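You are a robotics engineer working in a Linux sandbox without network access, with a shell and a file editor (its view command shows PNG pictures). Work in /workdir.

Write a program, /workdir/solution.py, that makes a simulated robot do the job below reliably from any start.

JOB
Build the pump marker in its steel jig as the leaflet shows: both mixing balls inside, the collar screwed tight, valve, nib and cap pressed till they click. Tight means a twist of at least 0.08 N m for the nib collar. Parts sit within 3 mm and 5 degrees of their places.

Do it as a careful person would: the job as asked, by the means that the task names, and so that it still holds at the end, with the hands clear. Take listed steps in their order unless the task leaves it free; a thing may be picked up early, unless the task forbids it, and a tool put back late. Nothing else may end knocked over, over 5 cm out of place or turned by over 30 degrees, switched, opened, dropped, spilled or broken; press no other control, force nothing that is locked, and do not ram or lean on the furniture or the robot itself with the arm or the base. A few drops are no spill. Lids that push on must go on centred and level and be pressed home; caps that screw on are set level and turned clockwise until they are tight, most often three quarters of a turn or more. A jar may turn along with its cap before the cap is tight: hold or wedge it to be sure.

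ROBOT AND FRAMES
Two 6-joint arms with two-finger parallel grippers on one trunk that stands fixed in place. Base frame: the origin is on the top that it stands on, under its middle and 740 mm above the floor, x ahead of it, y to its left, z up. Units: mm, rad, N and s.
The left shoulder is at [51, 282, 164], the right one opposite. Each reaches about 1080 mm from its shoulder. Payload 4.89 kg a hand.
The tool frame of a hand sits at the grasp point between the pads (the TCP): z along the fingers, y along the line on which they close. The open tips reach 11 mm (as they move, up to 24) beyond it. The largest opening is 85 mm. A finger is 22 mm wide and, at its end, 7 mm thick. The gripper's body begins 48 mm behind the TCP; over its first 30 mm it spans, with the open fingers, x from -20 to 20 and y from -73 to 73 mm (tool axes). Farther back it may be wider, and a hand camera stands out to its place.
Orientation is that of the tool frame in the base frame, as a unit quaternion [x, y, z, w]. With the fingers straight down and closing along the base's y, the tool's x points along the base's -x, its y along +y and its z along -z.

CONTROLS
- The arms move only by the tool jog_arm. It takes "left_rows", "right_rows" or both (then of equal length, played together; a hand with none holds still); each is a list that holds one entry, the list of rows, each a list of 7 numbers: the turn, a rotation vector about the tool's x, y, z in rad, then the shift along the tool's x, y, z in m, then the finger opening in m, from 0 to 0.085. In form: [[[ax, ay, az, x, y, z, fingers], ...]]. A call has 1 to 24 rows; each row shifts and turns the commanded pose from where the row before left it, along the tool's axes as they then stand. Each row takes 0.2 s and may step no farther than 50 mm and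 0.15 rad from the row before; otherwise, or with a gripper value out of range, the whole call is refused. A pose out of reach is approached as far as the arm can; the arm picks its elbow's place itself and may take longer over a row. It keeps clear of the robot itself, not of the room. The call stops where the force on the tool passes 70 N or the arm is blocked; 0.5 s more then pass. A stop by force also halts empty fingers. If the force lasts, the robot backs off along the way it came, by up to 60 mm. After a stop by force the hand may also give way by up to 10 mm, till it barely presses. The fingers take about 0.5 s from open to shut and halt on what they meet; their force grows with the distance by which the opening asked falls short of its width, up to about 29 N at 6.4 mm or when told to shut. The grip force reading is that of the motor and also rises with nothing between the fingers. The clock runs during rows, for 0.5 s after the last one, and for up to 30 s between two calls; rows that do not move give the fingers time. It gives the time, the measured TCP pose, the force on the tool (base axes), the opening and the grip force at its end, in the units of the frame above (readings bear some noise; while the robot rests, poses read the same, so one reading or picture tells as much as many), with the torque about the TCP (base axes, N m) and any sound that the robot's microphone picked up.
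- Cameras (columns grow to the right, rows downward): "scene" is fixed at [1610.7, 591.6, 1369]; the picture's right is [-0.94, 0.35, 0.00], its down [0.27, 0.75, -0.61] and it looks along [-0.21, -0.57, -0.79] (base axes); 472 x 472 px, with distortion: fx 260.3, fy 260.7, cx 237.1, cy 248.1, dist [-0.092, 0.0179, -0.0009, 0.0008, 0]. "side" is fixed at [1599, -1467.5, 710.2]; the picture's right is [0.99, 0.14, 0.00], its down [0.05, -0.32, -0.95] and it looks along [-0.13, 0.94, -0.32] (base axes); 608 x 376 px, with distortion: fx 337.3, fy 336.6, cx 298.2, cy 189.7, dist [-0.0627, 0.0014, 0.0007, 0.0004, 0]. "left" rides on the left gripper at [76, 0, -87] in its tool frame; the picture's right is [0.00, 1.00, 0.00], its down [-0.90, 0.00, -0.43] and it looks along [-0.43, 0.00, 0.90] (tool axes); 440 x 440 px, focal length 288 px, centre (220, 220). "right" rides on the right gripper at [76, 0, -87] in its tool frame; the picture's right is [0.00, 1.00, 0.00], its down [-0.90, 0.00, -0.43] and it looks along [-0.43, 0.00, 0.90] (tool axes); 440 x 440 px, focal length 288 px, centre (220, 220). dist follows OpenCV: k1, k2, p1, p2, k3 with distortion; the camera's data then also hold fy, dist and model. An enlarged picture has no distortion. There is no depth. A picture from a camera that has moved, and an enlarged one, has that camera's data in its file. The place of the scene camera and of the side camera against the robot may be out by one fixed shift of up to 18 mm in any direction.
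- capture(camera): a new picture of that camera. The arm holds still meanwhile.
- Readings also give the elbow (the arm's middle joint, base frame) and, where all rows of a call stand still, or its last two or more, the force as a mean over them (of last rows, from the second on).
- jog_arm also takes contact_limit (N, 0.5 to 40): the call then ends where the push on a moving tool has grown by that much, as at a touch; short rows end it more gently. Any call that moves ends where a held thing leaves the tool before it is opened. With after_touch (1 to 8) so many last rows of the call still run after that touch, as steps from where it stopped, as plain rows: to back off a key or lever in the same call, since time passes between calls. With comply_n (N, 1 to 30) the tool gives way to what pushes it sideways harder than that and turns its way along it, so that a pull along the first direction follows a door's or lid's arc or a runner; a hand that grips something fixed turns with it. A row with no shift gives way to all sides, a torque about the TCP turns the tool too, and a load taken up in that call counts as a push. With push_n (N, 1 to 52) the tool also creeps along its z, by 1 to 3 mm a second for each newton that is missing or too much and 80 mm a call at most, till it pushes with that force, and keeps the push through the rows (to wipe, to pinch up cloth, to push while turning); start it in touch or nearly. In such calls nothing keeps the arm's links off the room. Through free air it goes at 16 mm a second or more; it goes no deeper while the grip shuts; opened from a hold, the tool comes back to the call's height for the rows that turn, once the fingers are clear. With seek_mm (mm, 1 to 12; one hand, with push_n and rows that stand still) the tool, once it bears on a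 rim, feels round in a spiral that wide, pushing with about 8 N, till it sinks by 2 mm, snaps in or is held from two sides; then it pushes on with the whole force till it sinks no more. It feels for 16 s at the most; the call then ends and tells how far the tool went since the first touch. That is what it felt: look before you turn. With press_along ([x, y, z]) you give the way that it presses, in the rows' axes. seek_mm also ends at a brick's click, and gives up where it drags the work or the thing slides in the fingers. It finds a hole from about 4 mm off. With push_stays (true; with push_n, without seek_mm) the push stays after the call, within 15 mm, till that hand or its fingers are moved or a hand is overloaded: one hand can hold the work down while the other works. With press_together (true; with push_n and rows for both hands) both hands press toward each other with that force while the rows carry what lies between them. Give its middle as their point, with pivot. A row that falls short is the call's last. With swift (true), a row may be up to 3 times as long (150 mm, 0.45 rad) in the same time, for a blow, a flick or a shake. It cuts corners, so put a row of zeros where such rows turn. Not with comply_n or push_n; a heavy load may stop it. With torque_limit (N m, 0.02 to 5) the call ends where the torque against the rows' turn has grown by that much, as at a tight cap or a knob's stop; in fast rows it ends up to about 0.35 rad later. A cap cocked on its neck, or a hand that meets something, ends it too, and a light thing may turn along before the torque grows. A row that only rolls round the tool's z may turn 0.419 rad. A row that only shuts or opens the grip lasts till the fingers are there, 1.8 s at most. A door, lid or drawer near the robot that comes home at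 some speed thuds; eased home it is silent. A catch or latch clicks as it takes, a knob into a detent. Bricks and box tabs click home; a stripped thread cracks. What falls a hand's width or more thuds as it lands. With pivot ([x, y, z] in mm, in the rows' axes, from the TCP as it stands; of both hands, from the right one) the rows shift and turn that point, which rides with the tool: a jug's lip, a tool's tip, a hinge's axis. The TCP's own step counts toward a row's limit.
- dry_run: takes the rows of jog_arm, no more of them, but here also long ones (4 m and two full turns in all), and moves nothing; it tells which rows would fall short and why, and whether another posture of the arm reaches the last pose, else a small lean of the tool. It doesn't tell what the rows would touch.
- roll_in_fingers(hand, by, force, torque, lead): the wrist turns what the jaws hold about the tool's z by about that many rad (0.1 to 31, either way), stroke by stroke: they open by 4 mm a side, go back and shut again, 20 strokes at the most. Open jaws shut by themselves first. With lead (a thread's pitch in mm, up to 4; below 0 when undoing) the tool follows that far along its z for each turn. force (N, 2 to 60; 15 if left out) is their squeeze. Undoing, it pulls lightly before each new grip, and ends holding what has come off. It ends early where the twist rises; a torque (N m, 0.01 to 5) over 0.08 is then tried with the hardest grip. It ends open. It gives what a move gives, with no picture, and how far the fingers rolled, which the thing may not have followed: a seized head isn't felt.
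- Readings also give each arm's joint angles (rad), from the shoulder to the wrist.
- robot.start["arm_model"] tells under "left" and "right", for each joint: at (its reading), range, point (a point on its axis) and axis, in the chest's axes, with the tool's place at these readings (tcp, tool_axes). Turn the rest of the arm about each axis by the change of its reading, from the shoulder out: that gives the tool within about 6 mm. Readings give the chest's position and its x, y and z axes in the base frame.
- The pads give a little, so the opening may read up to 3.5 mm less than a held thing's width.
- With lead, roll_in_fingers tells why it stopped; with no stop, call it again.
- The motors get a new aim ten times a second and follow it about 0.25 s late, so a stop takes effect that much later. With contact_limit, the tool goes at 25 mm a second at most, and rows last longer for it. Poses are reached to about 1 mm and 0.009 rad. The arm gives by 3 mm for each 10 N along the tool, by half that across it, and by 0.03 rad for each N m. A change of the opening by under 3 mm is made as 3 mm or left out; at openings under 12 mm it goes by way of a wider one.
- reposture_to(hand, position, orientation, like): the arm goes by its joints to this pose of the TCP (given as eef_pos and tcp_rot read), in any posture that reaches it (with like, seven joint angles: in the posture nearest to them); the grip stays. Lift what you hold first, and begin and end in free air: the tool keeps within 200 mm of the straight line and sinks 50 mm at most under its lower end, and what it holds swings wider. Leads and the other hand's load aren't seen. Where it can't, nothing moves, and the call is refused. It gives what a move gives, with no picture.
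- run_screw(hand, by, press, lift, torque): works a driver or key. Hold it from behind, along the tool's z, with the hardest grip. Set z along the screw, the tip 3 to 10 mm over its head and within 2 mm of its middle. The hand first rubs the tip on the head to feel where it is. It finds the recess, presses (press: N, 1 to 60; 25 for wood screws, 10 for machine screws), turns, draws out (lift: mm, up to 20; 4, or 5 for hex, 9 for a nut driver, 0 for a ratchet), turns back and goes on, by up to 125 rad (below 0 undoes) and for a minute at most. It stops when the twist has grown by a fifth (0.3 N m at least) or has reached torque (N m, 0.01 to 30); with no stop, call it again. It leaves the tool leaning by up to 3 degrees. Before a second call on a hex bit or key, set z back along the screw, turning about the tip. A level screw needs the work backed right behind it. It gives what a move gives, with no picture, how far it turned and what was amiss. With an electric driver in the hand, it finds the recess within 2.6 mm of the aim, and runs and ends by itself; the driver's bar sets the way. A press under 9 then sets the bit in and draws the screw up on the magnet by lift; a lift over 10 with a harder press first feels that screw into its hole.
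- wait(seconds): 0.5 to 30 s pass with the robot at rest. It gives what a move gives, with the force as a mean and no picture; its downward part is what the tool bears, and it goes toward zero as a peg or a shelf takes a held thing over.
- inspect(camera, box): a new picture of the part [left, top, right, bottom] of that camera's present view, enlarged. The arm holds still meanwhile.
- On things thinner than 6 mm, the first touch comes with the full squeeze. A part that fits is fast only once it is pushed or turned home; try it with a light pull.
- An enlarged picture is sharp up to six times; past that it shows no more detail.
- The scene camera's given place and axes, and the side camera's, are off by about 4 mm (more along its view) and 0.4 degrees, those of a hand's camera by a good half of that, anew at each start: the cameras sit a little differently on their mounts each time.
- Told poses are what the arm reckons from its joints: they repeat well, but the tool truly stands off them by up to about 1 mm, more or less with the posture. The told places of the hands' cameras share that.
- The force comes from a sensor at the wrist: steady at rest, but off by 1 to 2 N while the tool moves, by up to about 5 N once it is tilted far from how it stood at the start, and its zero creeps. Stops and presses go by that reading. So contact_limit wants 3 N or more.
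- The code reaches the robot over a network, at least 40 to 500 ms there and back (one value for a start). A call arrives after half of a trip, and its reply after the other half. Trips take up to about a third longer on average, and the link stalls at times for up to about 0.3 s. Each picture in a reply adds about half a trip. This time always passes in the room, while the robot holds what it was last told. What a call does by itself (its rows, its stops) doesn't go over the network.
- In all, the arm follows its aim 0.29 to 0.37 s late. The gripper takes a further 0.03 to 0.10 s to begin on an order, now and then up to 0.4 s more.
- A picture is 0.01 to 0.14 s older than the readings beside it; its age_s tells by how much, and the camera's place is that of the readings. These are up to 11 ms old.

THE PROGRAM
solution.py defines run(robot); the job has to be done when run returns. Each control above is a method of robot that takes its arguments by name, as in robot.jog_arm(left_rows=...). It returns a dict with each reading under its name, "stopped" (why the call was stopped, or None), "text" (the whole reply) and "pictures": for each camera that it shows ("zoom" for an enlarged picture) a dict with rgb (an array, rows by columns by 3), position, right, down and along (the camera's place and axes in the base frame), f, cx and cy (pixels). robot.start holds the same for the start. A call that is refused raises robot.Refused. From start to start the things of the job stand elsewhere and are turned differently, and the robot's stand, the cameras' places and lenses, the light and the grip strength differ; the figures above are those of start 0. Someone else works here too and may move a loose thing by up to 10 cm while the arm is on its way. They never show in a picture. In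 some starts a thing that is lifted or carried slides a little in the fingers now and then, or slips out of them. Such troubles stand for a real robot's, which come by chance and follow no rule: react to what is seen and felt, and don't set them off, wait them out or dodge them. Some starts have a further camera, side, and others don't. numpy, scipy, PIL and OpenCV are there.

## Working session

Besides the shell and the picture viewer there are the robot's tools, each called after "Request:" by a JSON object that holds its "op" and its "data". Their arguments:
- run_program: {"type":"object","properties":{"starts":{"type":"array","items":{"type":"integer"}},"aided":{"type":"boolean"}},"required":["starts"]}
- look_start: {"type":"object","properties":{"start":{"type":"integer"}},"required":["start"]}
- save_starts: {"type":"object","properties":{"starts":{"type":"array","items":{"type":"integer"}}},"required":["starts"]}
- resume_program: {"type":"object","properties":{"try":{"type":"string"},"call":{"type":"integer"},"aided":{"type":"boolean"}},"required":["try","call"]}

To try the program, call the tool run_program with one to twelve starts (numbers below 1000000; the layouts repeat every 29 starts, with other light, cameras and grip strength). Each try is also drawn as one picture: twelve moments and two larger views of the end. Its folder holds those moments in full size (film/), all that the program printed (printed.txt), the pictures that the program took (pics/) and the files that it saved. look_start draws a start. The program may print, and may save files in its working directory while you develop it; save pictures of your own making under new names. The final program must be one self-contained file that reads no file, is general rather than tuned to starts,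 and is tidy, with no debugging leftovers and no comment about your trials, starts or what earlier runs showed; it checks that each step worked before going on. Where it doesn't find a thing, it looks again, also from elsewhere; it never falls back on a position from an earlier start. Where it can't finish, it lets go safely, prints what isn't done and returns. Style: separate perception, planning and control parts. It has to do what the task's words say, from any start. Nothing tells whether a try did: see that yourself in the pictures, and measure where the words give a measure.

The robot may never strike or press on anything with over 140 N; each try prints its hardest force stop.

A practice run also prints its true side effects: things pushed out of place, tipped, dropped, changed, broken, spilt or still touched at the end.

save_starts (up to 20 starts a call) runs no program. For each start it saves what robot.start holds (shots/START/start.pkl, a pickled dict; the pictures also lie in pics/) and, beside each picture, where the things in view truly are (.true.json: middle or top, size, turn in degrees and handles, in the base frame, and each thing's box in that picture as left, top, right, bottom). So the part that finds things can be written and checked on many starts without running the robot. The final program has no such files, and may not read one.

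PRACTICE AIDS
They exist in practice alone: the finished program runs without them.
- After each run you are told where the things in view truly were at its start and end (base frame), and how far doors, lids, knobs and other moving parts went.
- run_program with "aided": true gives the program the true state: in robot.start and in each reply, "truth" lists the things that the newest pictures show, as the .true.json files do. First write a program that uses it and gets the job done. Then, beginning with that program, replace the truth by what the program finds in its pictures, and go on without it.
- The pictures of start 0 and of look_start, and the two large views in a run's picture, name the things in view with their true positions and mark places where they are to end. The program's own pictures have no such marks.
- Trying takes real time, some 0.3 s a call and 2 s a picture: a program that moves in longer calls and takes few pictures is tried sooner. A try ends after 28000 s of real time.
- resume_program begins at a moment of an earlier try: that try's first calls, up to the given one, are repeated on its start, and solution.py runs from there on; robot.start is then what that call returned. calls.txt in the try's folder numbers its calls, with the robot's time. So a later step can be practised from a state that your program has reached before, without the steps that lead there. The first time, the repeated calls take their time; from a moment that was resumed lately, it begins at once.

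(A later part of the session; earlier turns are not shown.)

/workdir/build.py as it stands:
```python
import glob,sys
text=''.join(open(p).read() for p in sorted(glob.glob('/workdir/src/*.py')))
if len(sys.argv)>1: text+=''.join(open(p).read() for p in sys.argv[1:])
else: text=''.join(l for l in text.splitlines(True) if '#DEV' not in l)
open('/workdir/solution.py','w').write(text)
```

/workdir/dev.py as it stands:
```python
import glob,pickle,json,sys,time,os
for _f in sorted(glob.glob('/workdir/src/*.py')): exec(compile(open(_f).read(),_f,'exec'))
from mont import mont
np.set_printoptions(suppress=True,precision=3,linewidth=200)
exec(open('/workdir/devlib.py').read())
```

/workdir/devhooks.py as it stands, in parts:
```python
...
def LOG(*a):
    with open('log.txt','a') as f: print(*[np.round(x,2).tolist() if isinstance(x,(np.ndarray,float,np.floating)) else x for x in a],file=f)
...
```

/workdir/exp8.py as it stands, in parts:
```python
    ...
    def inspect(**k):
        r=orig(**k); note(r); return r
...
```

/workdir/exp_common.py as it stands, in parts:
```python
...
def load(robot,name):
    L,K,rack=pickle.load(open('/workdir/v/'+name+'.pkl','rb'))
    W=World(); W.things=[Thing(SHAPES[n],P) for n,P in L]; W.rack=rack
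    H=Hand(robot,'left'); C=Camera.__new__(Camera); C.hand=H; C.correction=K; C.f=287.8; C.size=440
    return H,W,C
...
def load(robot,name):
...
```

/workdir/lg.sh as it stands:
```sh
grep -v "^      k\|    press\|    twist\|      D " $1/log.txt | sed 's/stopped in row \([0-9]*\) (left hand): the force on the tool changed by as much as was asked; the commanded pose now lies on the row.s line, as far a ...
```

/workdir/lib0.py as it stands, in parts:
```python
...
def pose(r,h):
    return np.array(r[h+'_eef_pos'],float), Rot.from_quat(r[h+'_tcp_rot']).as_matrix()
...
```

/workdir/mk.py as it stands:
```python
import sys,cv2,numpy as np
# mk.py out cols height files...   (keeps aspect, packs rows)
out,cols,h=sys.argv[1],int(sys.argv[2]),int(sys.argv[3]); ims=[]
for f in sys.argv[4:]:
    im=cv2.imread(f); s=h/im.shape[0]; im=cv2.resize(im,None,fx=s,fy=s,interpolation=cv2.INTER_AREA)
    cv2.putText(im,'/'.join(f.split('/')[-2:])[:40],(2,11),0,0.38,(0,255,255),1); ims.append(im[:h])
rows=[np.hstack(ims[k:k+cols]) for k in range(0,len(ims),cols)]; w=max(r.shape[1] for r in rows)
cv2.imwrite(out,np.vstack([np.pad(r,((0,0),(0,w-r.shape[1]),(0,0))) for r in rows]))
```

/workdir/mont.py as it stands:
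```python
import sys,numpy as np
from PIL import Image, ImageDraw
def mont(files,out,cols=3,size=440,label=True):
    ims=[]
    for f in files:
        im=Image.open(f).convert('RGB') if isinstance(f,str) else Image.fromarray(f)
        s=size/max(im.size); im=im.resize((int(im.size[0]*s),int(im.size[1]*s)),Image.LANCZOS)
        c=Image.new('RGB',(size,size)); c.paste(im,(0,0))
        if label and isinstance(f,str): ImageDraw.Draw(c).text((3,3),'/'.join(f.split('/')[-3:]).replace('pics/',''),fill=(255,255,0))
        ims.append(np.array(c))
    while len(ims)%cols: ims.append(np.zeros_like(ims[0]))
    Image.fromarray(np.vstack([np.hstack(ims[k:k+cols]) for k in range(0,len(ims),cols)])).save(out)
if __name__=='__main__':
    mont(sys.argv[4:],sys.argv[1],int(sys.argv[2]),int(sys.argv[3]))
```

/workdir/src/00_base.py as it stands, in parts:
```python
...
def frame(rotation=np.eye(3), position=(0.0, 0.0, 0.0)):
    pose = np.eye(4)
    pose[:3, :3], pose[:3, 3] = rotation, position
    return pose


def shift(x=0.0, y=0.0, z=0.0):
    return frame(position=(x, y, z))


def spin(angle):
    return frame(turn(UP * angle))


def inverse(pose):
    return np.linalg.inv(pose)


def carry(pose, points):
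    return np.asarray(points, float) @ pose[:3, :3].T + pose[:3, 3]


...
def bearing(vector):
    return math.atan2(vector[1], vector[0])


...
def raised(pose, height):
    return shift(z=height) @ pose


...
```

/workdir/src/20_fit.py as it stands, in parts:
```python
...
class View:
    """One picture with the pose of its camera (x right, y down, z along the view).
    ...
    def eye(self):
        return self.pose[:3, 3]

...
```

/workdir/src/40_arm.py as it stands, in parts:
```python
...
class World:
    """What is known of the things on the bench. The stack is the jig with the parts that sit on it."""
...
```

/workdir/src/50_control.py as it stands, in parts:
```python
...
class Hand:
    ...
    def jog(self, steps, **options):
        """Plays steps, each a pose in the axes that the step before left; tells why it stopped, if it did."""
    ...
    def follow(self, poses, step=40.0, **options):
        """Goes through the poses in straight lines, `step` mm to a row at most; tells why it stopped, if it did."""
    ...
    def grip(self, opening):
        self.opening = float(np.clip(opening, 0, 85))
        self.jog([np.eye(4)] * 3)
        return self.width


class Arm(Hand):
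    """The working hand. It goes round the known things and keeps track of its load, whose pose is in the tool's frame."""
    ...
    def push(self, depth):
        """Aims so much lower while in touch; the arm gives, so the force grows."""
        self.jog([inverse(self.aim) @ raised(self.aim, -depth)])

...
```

```bash
cd /workdir && sed -n 112,175p runs/052_start173/calls.txt | tr '\n' ';' | sed 's/ s / /g; s/jog_arm/J/g; s/inspect/I/g'; ls runs/052_start173/ | tr '\n' ' '
```

```text
112 223.8 I;113 226.4 J;114 226.7 I;115 227.0 I;116 232.8 J;117 234.7 J;118 234.9 I;119 235.3 I;120 248.9 J;121 253.4 J;122 253.8 I;123 259.6 J;124 261.1 J;125 261.4 I;126 267.2 J;127 268.3 J;128 268.5 I;129 280.1 J;130 285.9 J;131 287.4 J;132 287.6 I;133 289.6 J;134 289.8 I;135 291.6 J;136 292.9 J;137 293.1 I;138 297.6 J;139 299.1 J;140 306.2 J;141 308.2 J;142 313.6 J;143 313.8 I;144 319.5 J;145 319.8 I;146 322.7 J;147 322.9 I;148 324.4 J;149 324.6 I;150 326.4 J;151 329.1 J;152 329.3 I;153 330.9 J;154 334.5 J;155 334.7 I;156 335.0 I;157 337.0 J;158 337.2 I;159 337.5 I;160 340.1 J;161 340.4 I;162 340.7 I;163 342.8 J;164 343.0 I;165 343.3 I;166 349.2 J;167 351.1 J;168 351.3 capture;169 359.9 J;170 360.1 I;171 360.4 I;172 363.0 J;173 363.2 I;174 363.7 I;175 369.6 J;calls.txt film film.png k001.pkl k001_close_barrel.jpg k002.pkl k002_track_barrel.jpg k003.pkl k003_track_barrel.jpg k004.pkl k004_track_barrel.jpg k005.pkl k005_measure_barrel.jpg k006.pkl k006_measure_barrel.jpg k007.pkl k007_measure_barrel.jpg k008.pkl k008_close_ball.jpg k009.pkl k009_track_ball.jpg k010.pkl k010_track_ball.jpg k011.pkl k011_track_ball.jpg k012.pkl k012_measure_ball.jpg k013.pkl k013_measure_ball.jpg k014.pkl k014_bore.jpg k015.pkl k015_close_ball.jpg k016.pkl k016_track_ball.jpg k017.pkl k017_track_ball.jpg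 k018.pkl k018_bore.jpg k019.pkl k019_bore.jpg k020.pkl k020_bore.jpg k021.pkl k021_bore.jpg log.txt pics printed.txt solution.py 
```

```bash
cd /workdir && cat > exp13.py <<'E'


def run(robot):
    world=World(); arm=Arm(robot,world)
    def T(r,tag): LOG(tag,[(t['name'],t['centre']) for t in r.get('truth',[]) if 'ball' in t['name']])
    T(robot.start,'start')
    for cam in ('scene','side','left','right'):
        try:
            r=robot.capture(camera=cam); T(r,cam)
            p=r['pictures'][cam]; cv2.imwrite('cap_%s.png'%cam,p['rgb'][...,::-1])
            v=View(p)
            for k,pt in enumerate([(400,300,0),(400,550,0),(150,100,0)]):
                if cam in ('scene','side'):
                    l=carry(inverse(v.told),np.array(pt,float)); u=np.array([p['cx'],p['cy']])+p['f']*l[:2]/l[2]
                    r=robot.inspect(camera=cam,box=[int(u[0]-40),int(u[1]-40),int(u[0]+40),int(u[1]+40)]); T(r,(cam,pt))
                    cv2.imwrite('z_%s%d.png'%(cam,k),r['pictures']['zoom']['rgb'][...,::-1])
        except Exception as e: LOG(cam,repr(e))
E
python3 build.py devhooks.py exp13.py
```

```text
(no output)
```

Request:
{"op": "resume_program", "data": {"try": "052_start173", "call": 141, "aided": true}}

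```text
start 173: the program ran to its end; ended at 311 s after 9 calls; force stops 0; side effects: none; picture: runs/053_start173/film.png
truly, at the start (base frame, mm): steel marker jig middle [384.0, -82.0, 15.0], turned -155.0 degrees; marker barrel middle [323.0, 77.0, 34.0], turned -73.0 degrees; mixing ball middle [506.0, 285.0, 14.0], turned -19.0 degrees; pump valve middle [455.0, 103.0, 19.0], turned 58.0 degrees; nib collar middle [401.0, 201.0, 23.0], turned -137.0 degrees; felt nib middle [455.0, 142.0, 16.0], turned -125.0 degrees; pump marker cap middle [400.0, 250.0, 32.0], turned 90.0 degrees; marker parts board middle [440.0, 185.0, 8.0], turned 90.0 degrees; pump marker leaflet middle [198.0, -2.0, 133.0], turned 89.0 degrees
truly, at the end (base frame, mm): steel marker jig middle [384.0, -82.0, 15.0], turned -155.0 degrees; marker barrel middle [384.0, -82.0, 56.0], turned 25.0 degrees; pump valve middle [455.0, 103.0, 19.0], turned 58.0 degrees; nib collar middle [401.0, 201.0, 23.0], turned -137.0 degrees; felt nib middle [455.0, 142.0, 16.0], turned -125.0 degrees; pump marker cap middle [400.0, 250.0, 32.0], turned 90.0 degrees; marker parts board middle [440.0, 185.0, 8.0], turned 90.0 degrees; pump marker leaflet middle [198.0, -2.0, 133.0], turned 89.0 degrees; address label middle [257.0, 495.0, -155.0], turned 90.0 degrees
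```

```bash
cd /workdir && d=$(ls -d runs/053*); cat $d/log.txt; ls $d; python3 mk.py v/a.png 3 400 $d/z_*.png $d/cap_left.png
```

```text
start [('mixing ball', [384.0, -81.0, 16.0])]
scene [('mixing ball', [384.0, -81.0, 16.0])]
('scene', (400, 300, 0)) [('mixing ball', [384.0, -81.0, 16.0])]
scene Refused('485 is not a number from 0 to 472')
side [('mixing ball', [384.0, -81.0, 16.0])]
('side', (400, 300, 0)) [('mixing ball', [384.0, -81.0, 16.0])]
('side', (400, 550, 0)) [('mixing ball', [384.0, -81.0, 16.0])]
('side', (150, 100, 0)) [('mixing ball', [384.0, -81.0, 16.0])]
left []
right []
calls.txt
cap_left.png
cap_right.png
cap_scene.png
cap_side.png
film
film.png
log.txt
pics
printed.txt
solution.py
z_scene0.png
z_side0.png
z_side1.png
z_side2.png
```

View /workdir/v/a.png

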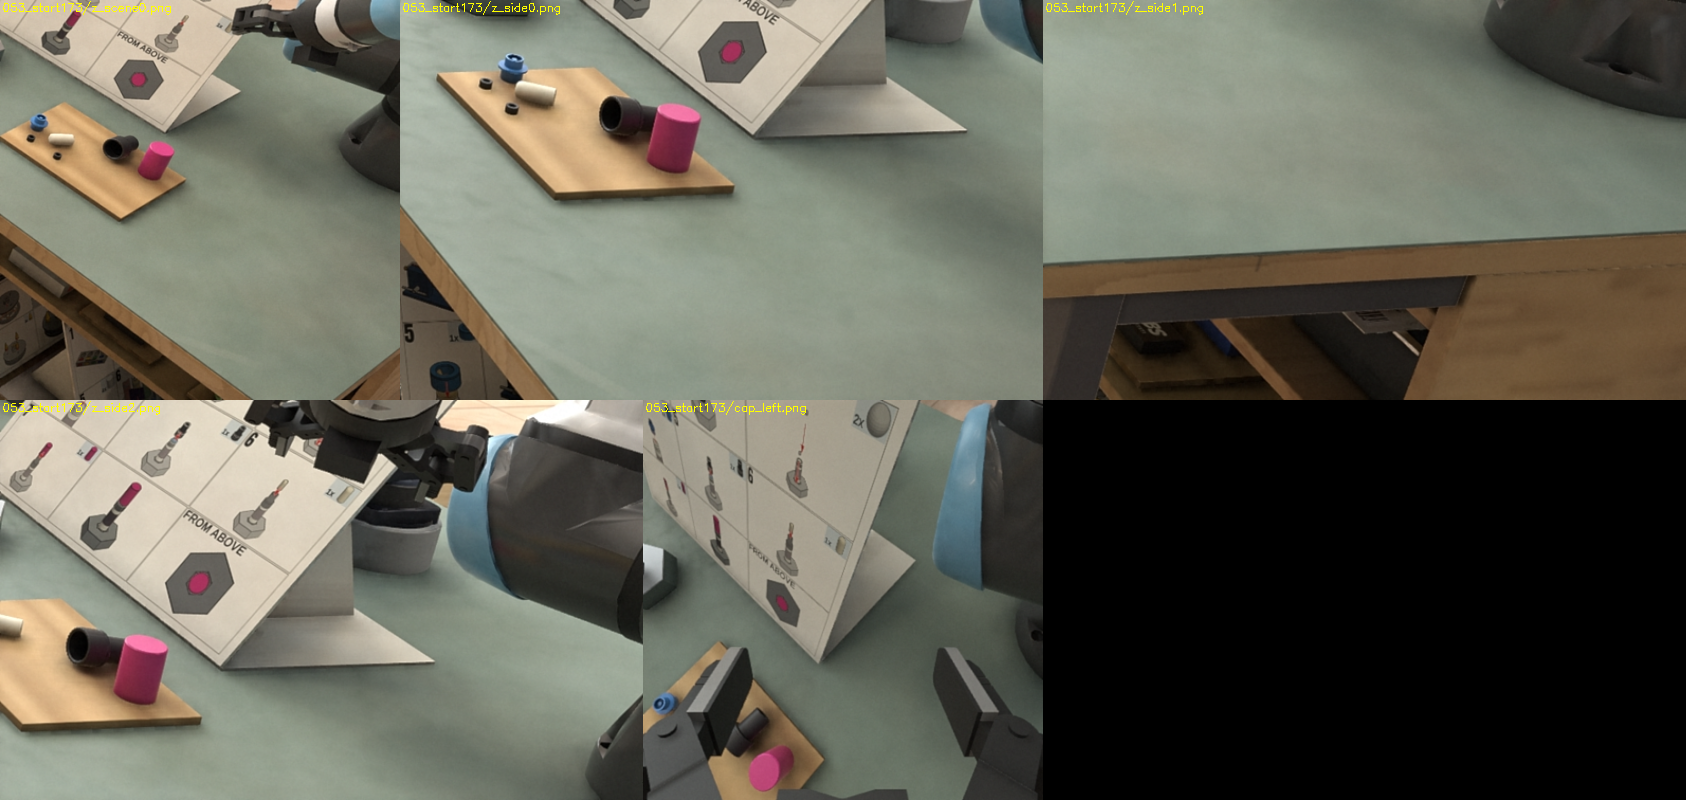

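```bash
cd /workdir && cat > exp13.py <<'E'


def run(robot):
    world=World(); arm=Arm(robot,world); arm.opening=0
    def T(r,tag): LOG(tag,r['time'],arm.pose[:3,3],arm.width,[(t['centre']) for t in r.get('truth',[]) if 'ball' in t['name']])
    T(robot.start,'start')
    goal=frame(arm.aim[:3,:3],(282,268,64))
    arm.follow([goal],step=8)
    for k in range(8):
        r=robot.inspect(camera='side',box=[250,120,370,240]); T(r,k)
        cv2.imwrite('z_%d.png'%k,r['pictures']['zoom']['rgb'][...,::-1])
        if arm.width>5: arm.follow([raised(arm.aim,20)],step=10)
E
python3 build.py devhooks.py exp13.py; python3 - <<'E'
import json,numpy as np
d=json.load(open('/workdir/runs/052_start173/pics/000_side.json')); print(d)
R=np.array([d['right'],d['down'],d['along']]); l=R@(np.array([250,260,20])-d['position']); print(d['cx']+d['f']*l[0]/l[2], d['cy']+d['f']*l[1]/l[2])
E
```

```text
{'position': [1234.3, 1332.3, 698.1], 'right': [-0.9975, 0.0701, 0.0], 'down': [0.0251, 0.3574, -0.9336], 'along': [-0.0654, -0.9313, -0.3583], 'f': 331.9, 'cx': 298.2, 'cy': 189.7, 'fy': 331.2, 'dist': [-0.0627, 0.0014, 0.0007, 0.0004, 0], 'model': 'radial', 'age_s': 0.031}
528.622016259431 246.91424300632946
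```

```bash
cd /workdir && sed -i 's/box=\[250,120,370,240\]/box=[460,180,590,310]/' exp13.py && python3 build.py devhooks.py exp13.py
```

```text
(no output)
```

Request:
{"op": "resume_program", "data": {"try": "052_start173", "call": 140, "aided": true}}

```text
start 173: the program crashed; ended at 311 s after 2 calls; force stops 0; side effects: none; picture: runs/054_start173/film.png
truly, at the start (base frame, mm): steel marker jig middle [384.0, -82.0, 15.0], turned -155.0 degrees; marker barrel middle [323.0, 77.0, 34.0], turned -73.0 degrees; mixing ball middle [506.0, 285.0, 14.0], turned -19.0 degrees; pump valve middle [455.0, 103.0, 19.0], turned 58.0 degrees; nib collar middle [401.0, 201.0, 23.0], turned -137.0 degrees; felt nib middle [455.0, 142.0, 16.0], turned -125.0 degrees; pump marker cap middle [400.0, 250.0, 32.0], turned 90.0 degrees; marker parts board middle [440.0, 185.0, 8.0], turned 90.0 degrees; pump marker leaflet middle [198.0, -2.0, 133.0], turned 89.0 degrees
truly, at the end (base frame, mm): steel marker jig middle [384.0, -82.0, 15.0], turned -155.0 degrees; marker barrel middle [384.0, -82.0, 56.0], turned 25.0 degrees; mixing ball middle [384.0, -81.0, 16.0], turned -98.0 degrees; pump valve middle [455.0, 103.0, 19.0], turned 58.0 degrees; nib collar middle [401.0, 201.0, 23.0], turned -137.0 degrees; felt nib middle [455.0, 142.0, 16.0], turned -125.0 degrees; pump marker cap middle [400.0, 250.0, 32.0], turned 90.0 degrees; marker parts board middle [440.0, 185.0, 8.0], turned 90.0 degrees; pump marker leaflet middle [198.0, -2.0, 133.0], turned 89.0 degrees; address label middle [257.0, 495.0, -155.0], turned 90.0 degrees; label feeder middle [219.0, 495.0, -192.0], turned 90.0 degrees; black nib box middle [260.0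, 285.0, -379.0], turned 90.0 degrees
Traceback (most recent call last):
  File "solution.py", line 2406, in run
    r=robot.inspect(camera='side',box=[460,180,590,310]); T(r,k)
                                                          ~^^^^^
  File "solution.py", line 2401, in T
    def T(r,tag): LOG(tag,r['time'],arm.pose[:3,3],arm.width,[(t['centre']) for t in r.get('truth',[]) if 'ball' in t['name']])
                          ~^^^^^^^^
KeyError: 'time'
```

```bash
cd /workdir && d=$(ls -d runs/054*); cat $d/log.txt | cut -c1-250;  python3 mk.py v/a.png 4 380 $d/z_*.png
```

```text
start 306.2 [281.7, 267.9, 220.6] 0.0 [[384.0, -81.0, 16.0]][ WARN:0@0.006] global loadsave.cpp:275 findDecoder imread_('runs/054_start173/z_*.png'): can't open/read file: check file path/integrity
Traceback (most recent call last):
  File "/workdir/mk.py", line 5, in <module>
    im=cv2.imread(f); s=h/im.shape[0]; im=cv2.resize(im,None,fx=s,fy=s,interpolation=cv2.INTER_AREA)
                          ^^^^^^^^
AttributeError: 'NoneType' object has no attribute 'shape'
```

View /workdir/v/a.png

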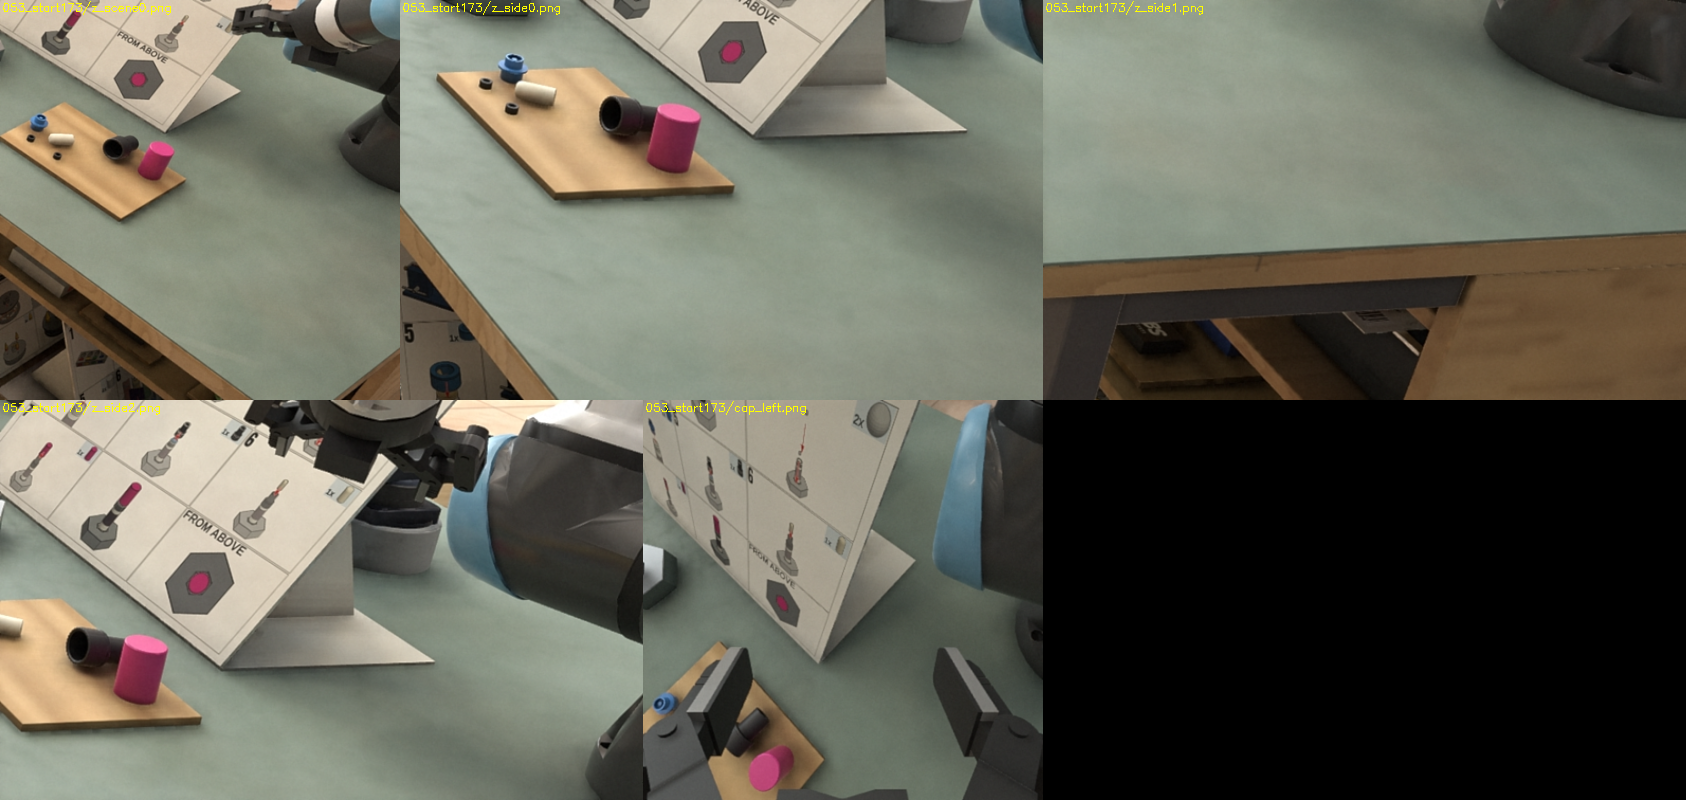

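```bash
cd /workdir && sed -i "s/r\['time'\],//" exp13.py && python3 build.py devhooks.py exp13.py
```

```text
(no output)
```

Request:
{"op": "resume_program", "data": {"try": "052_start173", "call": 137, "aided": true}}

```text
start 173: the program ran to its end; ended at 300 s after 10 calls; force stops 0; side effects: mk ball1 on the floor; picture: runs/055_start173/film.png
truly, at the start (base frame, mm): steel marker jig middle [384.0, -82.0, 15.0], turned -155.0 degrees; marker barrel middle [323.0, 77.0, 34.0], turned -73.0 degrees; mixing ball middle [506.0, 285.0, 14.0], turned -19.0 degrees; pump valve middle [455.0, 103.0, 19.0], turned 58.0 degrees; nib collar middle [401.0, 201.0, 23.0], turned -137.0 degrees; felt nib middle [455.0, 142.0, 16.0], turned -125.0 degrees; pump marker cap middle [400.0, 250.0, 32.0], turned 90.0 degrees; marker parts board middle [440.0, 185.0, 8.0], turned 90.0 degrees; pump marker leaflet middle [198.0, -2.0, 133.0], turned 89.0 degrees
truly, at the end (base frame, mm): steel marker jig middle [384.0, -82.0, 15.0], turned -155.0 degrees; marker barrel middle [384.0, -82.0, 56.0], turned 25.0 degrees; mixing ball middle [384.0, -81.0, 16.0], turned -98.0 degrees; pump valve middle [455.0, 103.0, 19.0], turned 58.0 degrees; nib collar middle [401.0, 201.0, 23.0], turned -137.0 degrees; felt nib middle [455.0, 142.0, 16.0], turned -125.0 degrees; pump marker cap middle [400.0, 250.0, 32.0], turned 90.0 degrees; marker parts board middle [440.0, 185.0, 8.0], turned 90.0 degrees; pump marker leaflet middle [198.0, -2.0, 133.0], turned 89.0 degrees; address label middle [257.0, 495.0, -155.0], turned 90.0 degrees; label feeder middle [219.0, 495.0, -192.0], turned 90.0 degrees
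```

```bash
cd /workdir && d=$(ls -d runs/055*); cat $d/log.txt | cut -c1-250;  python3 mk.py v/a.png 4 300 $d/z_*.png
```

```text
start [214.7, 256.3, 34.9] 11.8 [[384.0, -81.0, 16.0]]
0 [282.9, 268.3, 63.6] 11.8 [[384.0, -81.0, 16.0]]
    ! stopped in row 2 (left hand): the held thing left the tool; the commanded pose is now the measured one [] [282.2, 268.1, 83.1] [1.6, 1.1, 1.2] 0.0
1 [282.2, 268.1, 83.1] 0.0 [[384.0, -81.0, 16.0], [63.0, 132.0, 6.0]]
2 [282.2, 268.1, 83.1] 0.0 [[384.0, -81.0, 16.0], [-35.0, 131.0, 6.0]]
3 [282.2, 268.1, 83.1] 0.0 [[384.0, -81.0, 16.0]]
4 [282.2, 268.1, 83.1] 0.0 [[384.0, -81.0, 16.0]]
5 [282.2, 268.1, 83.1] 0.0 [[384.0, -81.0, 16.0]]
6 [282.2, 268.1, 83.1] 0.0 [[384.0, -81.0, 16.0]]
7 [282.2, 268.1, 83.1] 0.0 [[384.0, -81.0, 16.0]]
```

```bash
cd /workdir && cat > exp13.py <<'E'


def run(robot):
    world=World(); arm=Arm(robot,world)
    def T(r,tag): LOG(tag,arm.pose[:3,3],arm.width,arm.reply['left_grasp_force'],[(t['centre']) for t in r.get('truth',[]) if 'ball' in t['name']])
    T(robot.start,'start')
    arm.grip(9.5); T(arm.reply,'grip')
    arm.follow([arm.aim@shift(z=-22)],step=15)
    goal=frame(arm.aim[:3,:3],(282,268,64))
    arm.follow([goal],step=8)
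    for k in range(10):
        r=robot.inspect(camera='side',box=[460,180,590,310]); T(r,k)
        if arm.width>10.5: arm.follow([raised(arm.aim,20)],step=10)
        elif k>5: robot.wait(seconds=1)
E
python3 build.py devhooks.py exp13.py
```

```text
(no output)
```

Request:
{"op": "resume_program", "data": {"try": "052_start173", "call": 134, "aided": true}}

```text
start 173: the program ran to its end; ended at 307 s after 18 calls; force stops 0; side effects: none; picture: runs/056_start173/film.png
truly, at the start (base frame, mm): steel marker jig middle [384.0, -82.0, 15.0], turned -155.0 degrees; marker barrel middle [323.0, 77.0, 34.0], turned -73.0 degrees; mixing ball middle [506.0, 285.0, 14.0], turned -19.0 degrees; pump valve middle [455.0, 103.0, 19.0], turned 58.0 degrees; nib collar middle [401.0, 201.0, 23.0], turned -137.0 degrees; felt nib middle [455.0, 142.0, 16.0], turned -125.0 degrees; pump marker cap middle [400.0, 250.0, 32.0], turned 90.0 degrees; marker parts board middle [440.0, 185.0, 8.0], turned 90.0 degrees; pump marker leaflet middle [198.0, -2.0, 133.0], turned 89.0 degrees
truly, at the end (base frame, mm): steel marker jig middle [384.0, -82.0, 15.0], turned -155.0 degrees; marker barrel middle [384.0, -82.0, 56.0], turned 25.0 degrees; mixing ball middle [384.0, -81.0, 16.0], turned -98.0 degrees; mixing ball middle [-42.0, 143.0, 6.0], turned -32.0 degrees; pump valve middle [455.0, 103.0, 19.0], turned 58.0 degrees; nib collar middle [401.0, 201.0, 23.0], turned -137.0 degrees; felt nib middle [455.0, 142.0, 16.0], turned -125.0 degrees; pump marker cap middle [400.0, 250.0, 32.0], turned 90.0 degrees; marker parts board middle [440.0, 185.0, 8.0], turned 90.0 degrees; pump marker leaflet middle [198.0, -2.0, 133.0], turned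 89.0 degrees; address label middle [257.0, 495.0, -155.0], turned 90.0 degrees; label feeder middle [219.0, 495.0, -192.0], turned 90.0 degrees
```

```bash
cd /workdir && d=$(ls -d runs/056*); cat $d/log.txt | cut -c1-250
```

```text
start [202.0, 242.8, 23.8] 24.1 0.2 [[384.0, -81.0, 16.0], [191.0, 232.0, 6.0]]
grip [202.0, 242.8, 23.8] 11.8 17.5 [[384.0, -81.0, 16.0], [191.0, 232.0, 6.0]]
0 [282.4, 268.6, 63.7] 11.8 17.0 [[384.0, -81.0, 16.0]]
    ! stopped in row 2 (left hand): the held thing left the tool; the commanded pose is now the measured one [] [282.0, 268.3, 83.5] [1.7, 1.5, 1.4] 9.6
1 [282.0, 268.3, 83.5] 9.6 0.1 [[384.0, -81.0, 16.0]]
2 [282.0, 268.3, 83.5] 9.6 0.1 [[384.0, -81.0, 16.0]]
3 [282.0, 268.3, 83.5] 9.6 0.1 [[384.0, -81.0, 16.0], [58.0, 138.0, 6.0]]
4 [282.0, 268.3, 83.5] 9.6 0.1 [[384.0, -81.0, 16.0], [23.0, 139.0, 6.0]]
5 [282.0, 268.3, 83.5] 9.6 0.1 [[384.0, -81.0, 16.0], [-2.0, 141.0, 6.0]]
6 [282.0, 268.3, 83.5] 9.6 0.1 [[384.0, -81.0, 16.0], [-22.0, 142.0, 6.0]]
7 [282.0, 268.3, 83.5] 9.6 0.1 [[384.0, -81.0, 16.0], [-42.0, 143.0, 6.0]]
8 [282.0, 268.3, 83.5] 9.6 0.1 [[384.0, -81.0, 16.0], [-42.0, 143.0, 6.0]]
9 [282.0, 268.3, 83.5] 9.6 0.1 [[384.0, -81.0, 16.0], [-42.0, 143.0, 6.0]]
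```

```bash
cd /workdir && bash lg.sh runs/052_start153 200 | grep -n "take\|  lay\|TROUBLE\|  down \|close\|top\|watch" | head -44 | cut -c1-170; ls runs/052_start153/k00*.jpg | tr '\n' ' '; cd runs/052_start153; python3 ../../mk.py ../../v/a.png 2 440 k008_*.jpg k009_*.jpg
```

```text
5: close barrel 3 [332.46, 322.57, 15.02] -> [332.39, 322.79, 14.25] [-0.13, 0.99, -0.01] 0.73 0.73
6:  take barrel [332.33, 323.22, 29.99] [0.0, -0.01, -1.0] [0.13, -0.99, 0.01] 28.3 46.3 False
10:  lay [455.81, 299.6, 30.31] [0.0, -0.01, -1.0]
12: close barrel 3 [454.9, 298.74, 14.74] -> [455.72, 298.26, 14.49] [1.0, -0.0, -0.01] 0.69 0.69
13:  take barrel [464.5, 298.24, 28.11] [-0.72, 0.0, -0.7] [-0.7, 0.0, 0.72] 28.3 46.3 False
17:  watch [0.86, 0.94, -4.3] 0.04 0.64
27:   down True [-0.47, 0.5, 27.3] [1.4, 0.1, 0.5] [([489.0, -88.0, 77.0], 0, 'est', [489.1, -87.6, 76.8])]
30:   down again 27.14 [1.4, -0.1, 0.9]
31:  watch [-0.01, -0.03, 0.01] 0.01 0.54
57:   down True [-0.24, -0.3, 27.32] [2.4, 0.2, 0.7] [([489.0, -88.0, 77.0], 0, 'est', [489.4, -88.0, 76.8])]
60:   down again 27.06 [1.9, -1.2, 1.3]
61:  watch [-0.03, -0.07, -0.03] 0.0 0.55
79:   down True [0.12, -0.09, 27.54] [2.2, -1.2, -0.2] [([490.0, -88.0, 77.0], 0, 'est', [489.6, -87.9, 77.0])]
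82:   down again 26.9 [2.3, -0.9, 0.4]
83:TROUBLE the barrel does not go into its place [('jig', [489.0, -88.0, 15.0], 0), ('barrel', [489.0, -88.0, 93.0], 1), ('ball', [461.0, 103.0, 14.0], 0), ('ball', [437.
84:  lay [463.71, 299.86, 27.87] [-0.71, -0.02, -0.7]
88:  watch [0.9, 0.79, -4.38] 0.0 0.64
89: close barrel 3 [454.35, 299.59, 15.4] -> [454.4, 300.71, 14.31] [1.0, 0.0, -0.01] 0.61 0.61
90:  take barrel [463.12, 300.73, 28.0] [-0.71, -0.0, -0.7] [-0.7, -0.0, 0.71] 28.3 46.3 False
94:  watch [0.02, -0.02, -0.07] 0.0 0.65
112:   down True [-0.34, 0.14, 26.68] [2.6, -1.0, 1.4] [([489.0, -88.0, 77.0], 1, 'est', [489.5, -87.5, 76.2])]
115:   down again 26.71 [2.3, -1.2, 1.5]
116:  watch [-0.01, 0.03, 0.16] 0.0 0.54
126:   down True [-0.48, -0.27, 27.11] [1.9, -0.3, 0.5] [([489.0, -88.0, 77.0], 0, 'est', [489.0, -87.6, 76.6])]
129:   down again 26.92 [2.7, -1.3, 1.2]
130:  watch [0.01, 0.01, -0.05] 0.0 0.54
156:   down True [-0.73, 0.34, 26.78] [2.0, -1.4, 0.7] [([489.0, -88.0, 77.0], 1, 'est', [489.2, -87.4, 76.3])]
159:   down again 26.87 [1.6, -1.8, 1.2]
160:TROUBLE the barrel does not go into its place [('jig', [489.0, -88.0, 15.0], 0), ('barrel', [490.0, -87.0, 93.0], 1), ('ball', [461.0, 103.0, 14.0], 0), ('ball', [437
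161:  lay [464.21, 299.25, 27.53] [-0.71, 0.01, -0.7]
164:  watch [0.71, 0.78, -4.37] 0.01 0.64
165: close barrel 3 [454.9, 300.52, 15.29] -> [454.68, 298.78, 14.7] [1.0, -0.0, -0.01] 0.63 0.63
166:  take barrel [463.42, 298.76, 28.03] [-0.72, 0.0, -0.7] [-0.7, 0.0, 0.72] 28.3 46.3 False
170:  watch [-0.01, -0.03, -0.22] 0.03 0.65
192:   down True [-0.59, 0.32, 26.86] [1.9, -1.2, 1.2] [([489.0, -88.0, 77.0], 0, 'est', [489.2, -87.3, 76.4])]
195:   down again 26.91 [1.9, -0.7, 0.7]
196:  watch [0.03, -0.01, 0.07] 0.07 0.55
210:   down True [-0.18, 0.41, 27.44] [1.5, -1.5, 0.8] [([490.0, -88.0, 77.0], 1, 'est', [489.8, -87.3, 76.9])]
213:   down again 27.58 [1.5, -1.1, 0.2]
214:  watch [-0.02, -0.02, 0.05] 0.02 0.54
228:   down True [-0.21, 0.52, 27.23] [2.5, -1.1, 1.3] [([489.0, -88.0, 77.0], 0, 'est', [489.3, -87.3, 76.7])]
231:   down again 27.21 [2.1, -1.3, 0.7]
232:TROUBLE the barrel does not go into its place [('jig', [489.0, -88.0, 15.0], 0), ('barrel', [490.0, -89.0, 93.0], 0), ('ball', [461.0, 103.0, 14.0], 0), ('ball', [437
233:  lay [463.55, 299.84, 28.42] [-0.71, -0.02, -0.71]
runs/052_start153/k001_close_barrel.jpg runs/052_start153/k002_track_barrel.jpg runs/052_start153/k003_track_barrel.jpg runs/052_start153/k004_track_barrel.jpg runs/052_start153/k005_close_barrel.jpg runs/052_start153/k006_track_barrel.jpg runs/052_start153/k007_track_barrel.jpg runs/052_start153/k008_track_barrel.jpg runs/052_start153/k009_measure_barrel.jpg 
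```

View /workdir/v/a.png

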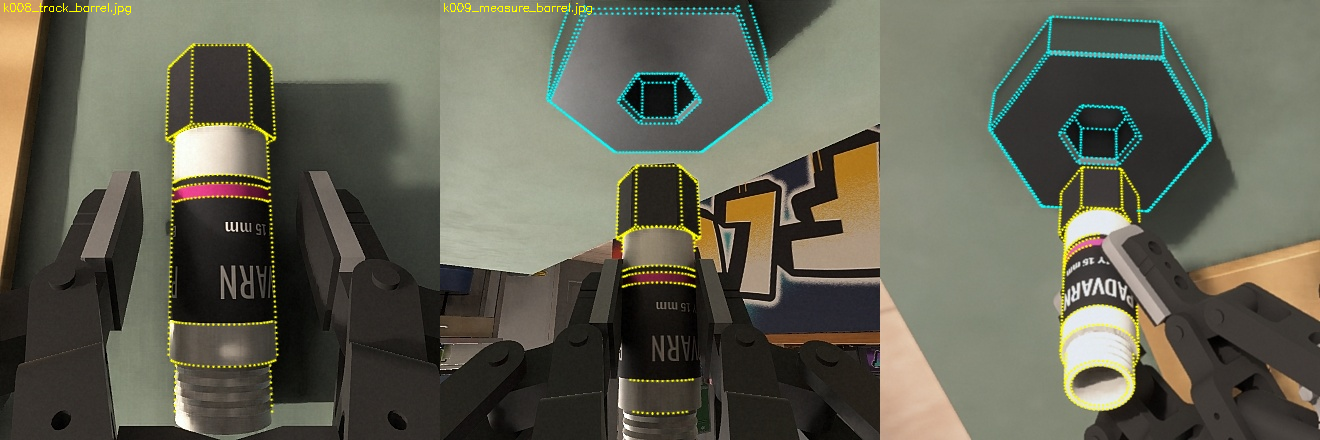

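```bash
cd /workdir && sed -n 28,85p runs/052_start153/calls.txt | tr '\n' ';' | sed 's/ s / /g; s/jog_arm/J/g; s/inspect/I/g'; cat > t19.py <<'E'
exec(open('dev.py').read())
for k in (9,10):
    views,things=pickle.load(open('runs/052_start153/k%03d.pkl'%k,'rb'))
    for n,p in things: print(n,p[:3,3].round(2),np.degrees(bearing(p[:,0]))%60, np.degrees(p[:2,2]).round(2))
E
python3 build.py devhooks.py; python3 t19.py
```

```text
28 52.6 J;29 52.9 I;30 62.9 J;31 66.5 J;32 66.8 I;33 72.7 J;34 73.0 I;35 76.2 J;36 76.5 I;37 85.1 J;38 90.1 J;39 90.4 I;40 94.4 J;41 94.7 I;42 97.1 J;43 97.4 I;44 99.4 J;45 101.2 J;46 105.2 J;47 109.6 J;48 111.3 J;49 113.1 J;50 114.8 J;51 117.1 J;52 117.4 I;53 119.9 J;54 120.2 I;55 126.2 J;56 127.8 J;57 128.1 I;58 132.6 J;59 138.4 J;60 139.9 J;61 140.3 I;62 144.1 J;63 144.4 I;64 146.8 J;65 147.1 I;66 149.1 J;67 150.8 J;68 151.1 I;69 157.4 J;70 158.7 J;71 159.1 I;72 159.5 I;73 163.7 J;74 164.0 I;75 164.6 I;76 167.8 J;77 170.0 J;78 171.1 J;79 172.2 J;80 173.6 J;81 175.3 J;82 175.7 I;83 177.2 J;84 177.5 I;85 178.0 I;barrel [489.59 -88.58 119.24] 8.190103272963484 [-0.04  0.33]
jig [489.47 -88.02  15.  ] 8.173869522555432 [0. 0.]
barrel [490.   -88.22  85.94] 8.303818206704136 [-0.09  0.42]
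jig [489.87 -87.79  15.  ] 8.173869522555432 [0. 0.]
```

```bash
cd /workdir && cat > exp13.py <<'E'


def run(robot):
    world=World(); arm=Arm(robot,world); arm.opening=0
    def T(tag):
        LOG(tag,arm.pose[:3,3],arm.force,arm.torque,[(t['centre'],t['yaw'],t['tilt']) for t in arm.reply.get('truth',[]) if t['name'] in ('marker barrel','steel marker jig')])
    T('start')
    for k in range(5):
        arm.push(1); arm.grip(0); T('push')
    c=np.array([489.5,-88,0])
    for a in (0.02,0.02,0.02,-0.06,-0.02,-0.02,-0.02,-0.02):
        arm.jog([inverse(arm.aim)@shift(*c)@spin(a)@shift(*-c)@arm.aim]+[np.eye(4)]*2); T(a)
E
python3 build.py devhooks.py exp13.py
```

```text
(no output)
```

Request:
{"op": "resume_program", "data": {"try": "052_start153", "call": 77, "aided": true}}

```text
start 153: the program ran to its end; ended at 196 s after 18 calls; force stops 0; side effects: mk barrel is still touched; picture: runs/057_start153/film.png
truly, at the start (base frame, mm): steel marker jig middle [489.0, -88.0, 15.0], turned 68.0 degrees; marker barrel middle [332.0, 323.0, 14.0], turned 7.0 degrees; mixing ball middle [461.0, 103.0, 14.0], turned -107.0 degrees; mixing ball middle [437.0, 185.0, 14.0], turned 64.0 degrees; pump valve middle [533.0, 393.0, 11.0], turned -36.0 degrees; nib collar middle [392.0, 50.0, 23.0], turned 28.0 degrees; felt nib middle [352.0, 176.0, 11.0], turned 163.0 degrees; pump marker cap middle [410.0, 115.0, 24.0], turned 127.0 degrees; marker parts board middle [440.0, 135.0, 8.0], turned 90.0 degrees; pump marker leaflet middle [206.0, -43.0, 133.0], turned 86.0 degrees
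truly, at the end (base frame, mm): steel marker jig middle [489.0, -88.0, 15.0], turned 68.0 degrees; marker barrel middle [489.0, -88.0, 72.0], turned -109.0 degrees; mixing ball middle [461.0, 103.0, 14.0], turned -107.0 degrees; mixing ball middle [437.0, 185.0, 14.0], turned 64.0 degrees; pump valve middle [533.0, 393.0, 11.0], turned -36.0 degrees; nib collar middle [392.0, 50.0, 23.0], turned 28.0 degrees; felt nib middle [352.0, 176.0, 11.0], turned 163.0 degrees; pump marker cap middle [410.0, 115.0, 24.0], turned 127.0 degrees; marker parts board middle [440.0, 135.0, 8.0], turned 90.0 degrees; pump marker leaflet middle [206.0, -43.0, 133.0], turned 86.0 degrees
```

```bash
cd /workdir && d=$(ls -d runs/057*); cat $d/log.txt | cut -c1-250
```

```text
    ! stopped in row 7 (left hand): the force on the tool changed by as much as was asked; the commanded pose now lies on the row's line, as far along as the tool got [] [480.8, -77.0, 85.5] [1.4, 0.1, 0.5] 27.5
start [480.8, -77.0, 85.5] [1.4, 0.1, 0.5] [0.13, 0.22, -0.08] [([489.0, -88.0, 15.0], 68.0, 0), ([489.0, -88.0, 77.0], -105.0, 0)]
push [480.7, -76.8, 85.3] [1.8, 0.8, 3.2] [0.13, 0.2, -0.08] [([489.0, -88.0, 15.0], 68.0, 0), ([489.0, -88.0, 77.0], -105.0, 0)]
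push [480.8, -76.8, 85.3] [0.2, 1.6, 4.2] [0.14, 0.3, -0.14] [([489.0, -88.0, 15.0], 68.0, 0), ([489.0, -88.0, 77.0], -105.0, 0)]
push [480.8, -76.8, 85.2] [-0.2, 2.1, 6.0] [0.06, 0.29, -0.17] [([489.0, -88.0, 15.0], 68.0, 0), ([489.0, -88.0, 77.0], -105.0, 0)]
push [480.8, -76.7, 85.2] [-0.7, 2.3, 8.4] [0.09, 0.31, -0.19] [([489.0, -88.0, 15.0], 68.0, 0), ([489.0, -88.0, 77.0], -105.0, 0)]
push [480.8, -76.7, 85.2] [-1.0, 2.3, 10.3] [0.08, 0.28, -0.19] [([489.0, -88.0, 15.0], 68.0, 0), ([489.0, -88.0, 77.0], -105.0, 0)]
0.02 [480.5, -76.7, 85.3] [-0.4, 1.5, 11.0] [0.19, 0.37, -0.27] [([489.0, -88.0, 15.0], 68.0, 0), ([489.0, -88.0, 77.0], -104.0, 0)]
0.02 [480.5, -76.8, 85.4] [-0.8, 0.7, 10.7] [0.22, 0.37, -0.23] [([489.0, -88.0, 15.0], 68.0, 0), ([489.0, -88.0, 77.0], -103.0, 0)]
0.02 [480.2, -77.0, 85.4] [-0.9, 1.3, 12.5] [0.15, 0.39, -0.26] [([489.0, -88.0, 15.0], 68.0, 0), ([489.0, -88.0, 77.0], -102.0, 0)]
-0.06 [480.7, -76.8, 85.1] [-0.2, 1.3, 10.8] [0.25, 0.31, -0.19] [([489.0, -88.0, 15.0], 68.0, 0), ([489.0, -88.0, 77.0], -105.0, 0)]
-0.02 [481.3, -76.5, 85.1] [-0.3, 1.2, 10.1] [0.14, 0.27, -0.14] [([489.0, -88.0, 15.0], 68.0, 0), ([489.0, -88.0, 77.0], -106.0, 0)]
-0.02 [481.5, -76.1, 84.9] [-0.9, 2.5, 9.9] [0.0, 0.28, -0.23] [([489.0, -88.0, 15.0], 68.0, 0), ([489.0, -88.0, 77.0], -107.0, 0)]
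-0.02 [481.7, -76.1, 84.8] [-1.3, 1.4, 10.9] [0.1, 0.31, -0.18] [([489.0, -88.0, 15.0], 68.0, 0), ([489.0, -88.0, 76.0], -108.0, 0)]
-0.02 [482.1, -76.1, 80.1] [0.6, 0.5, -1.0] [0.29, 0.38, -0.15] [([489.0, -88.0, 15.0], 68.0, 0), ([489.0, -88.0, 72.0], -109.0, 0)]
```

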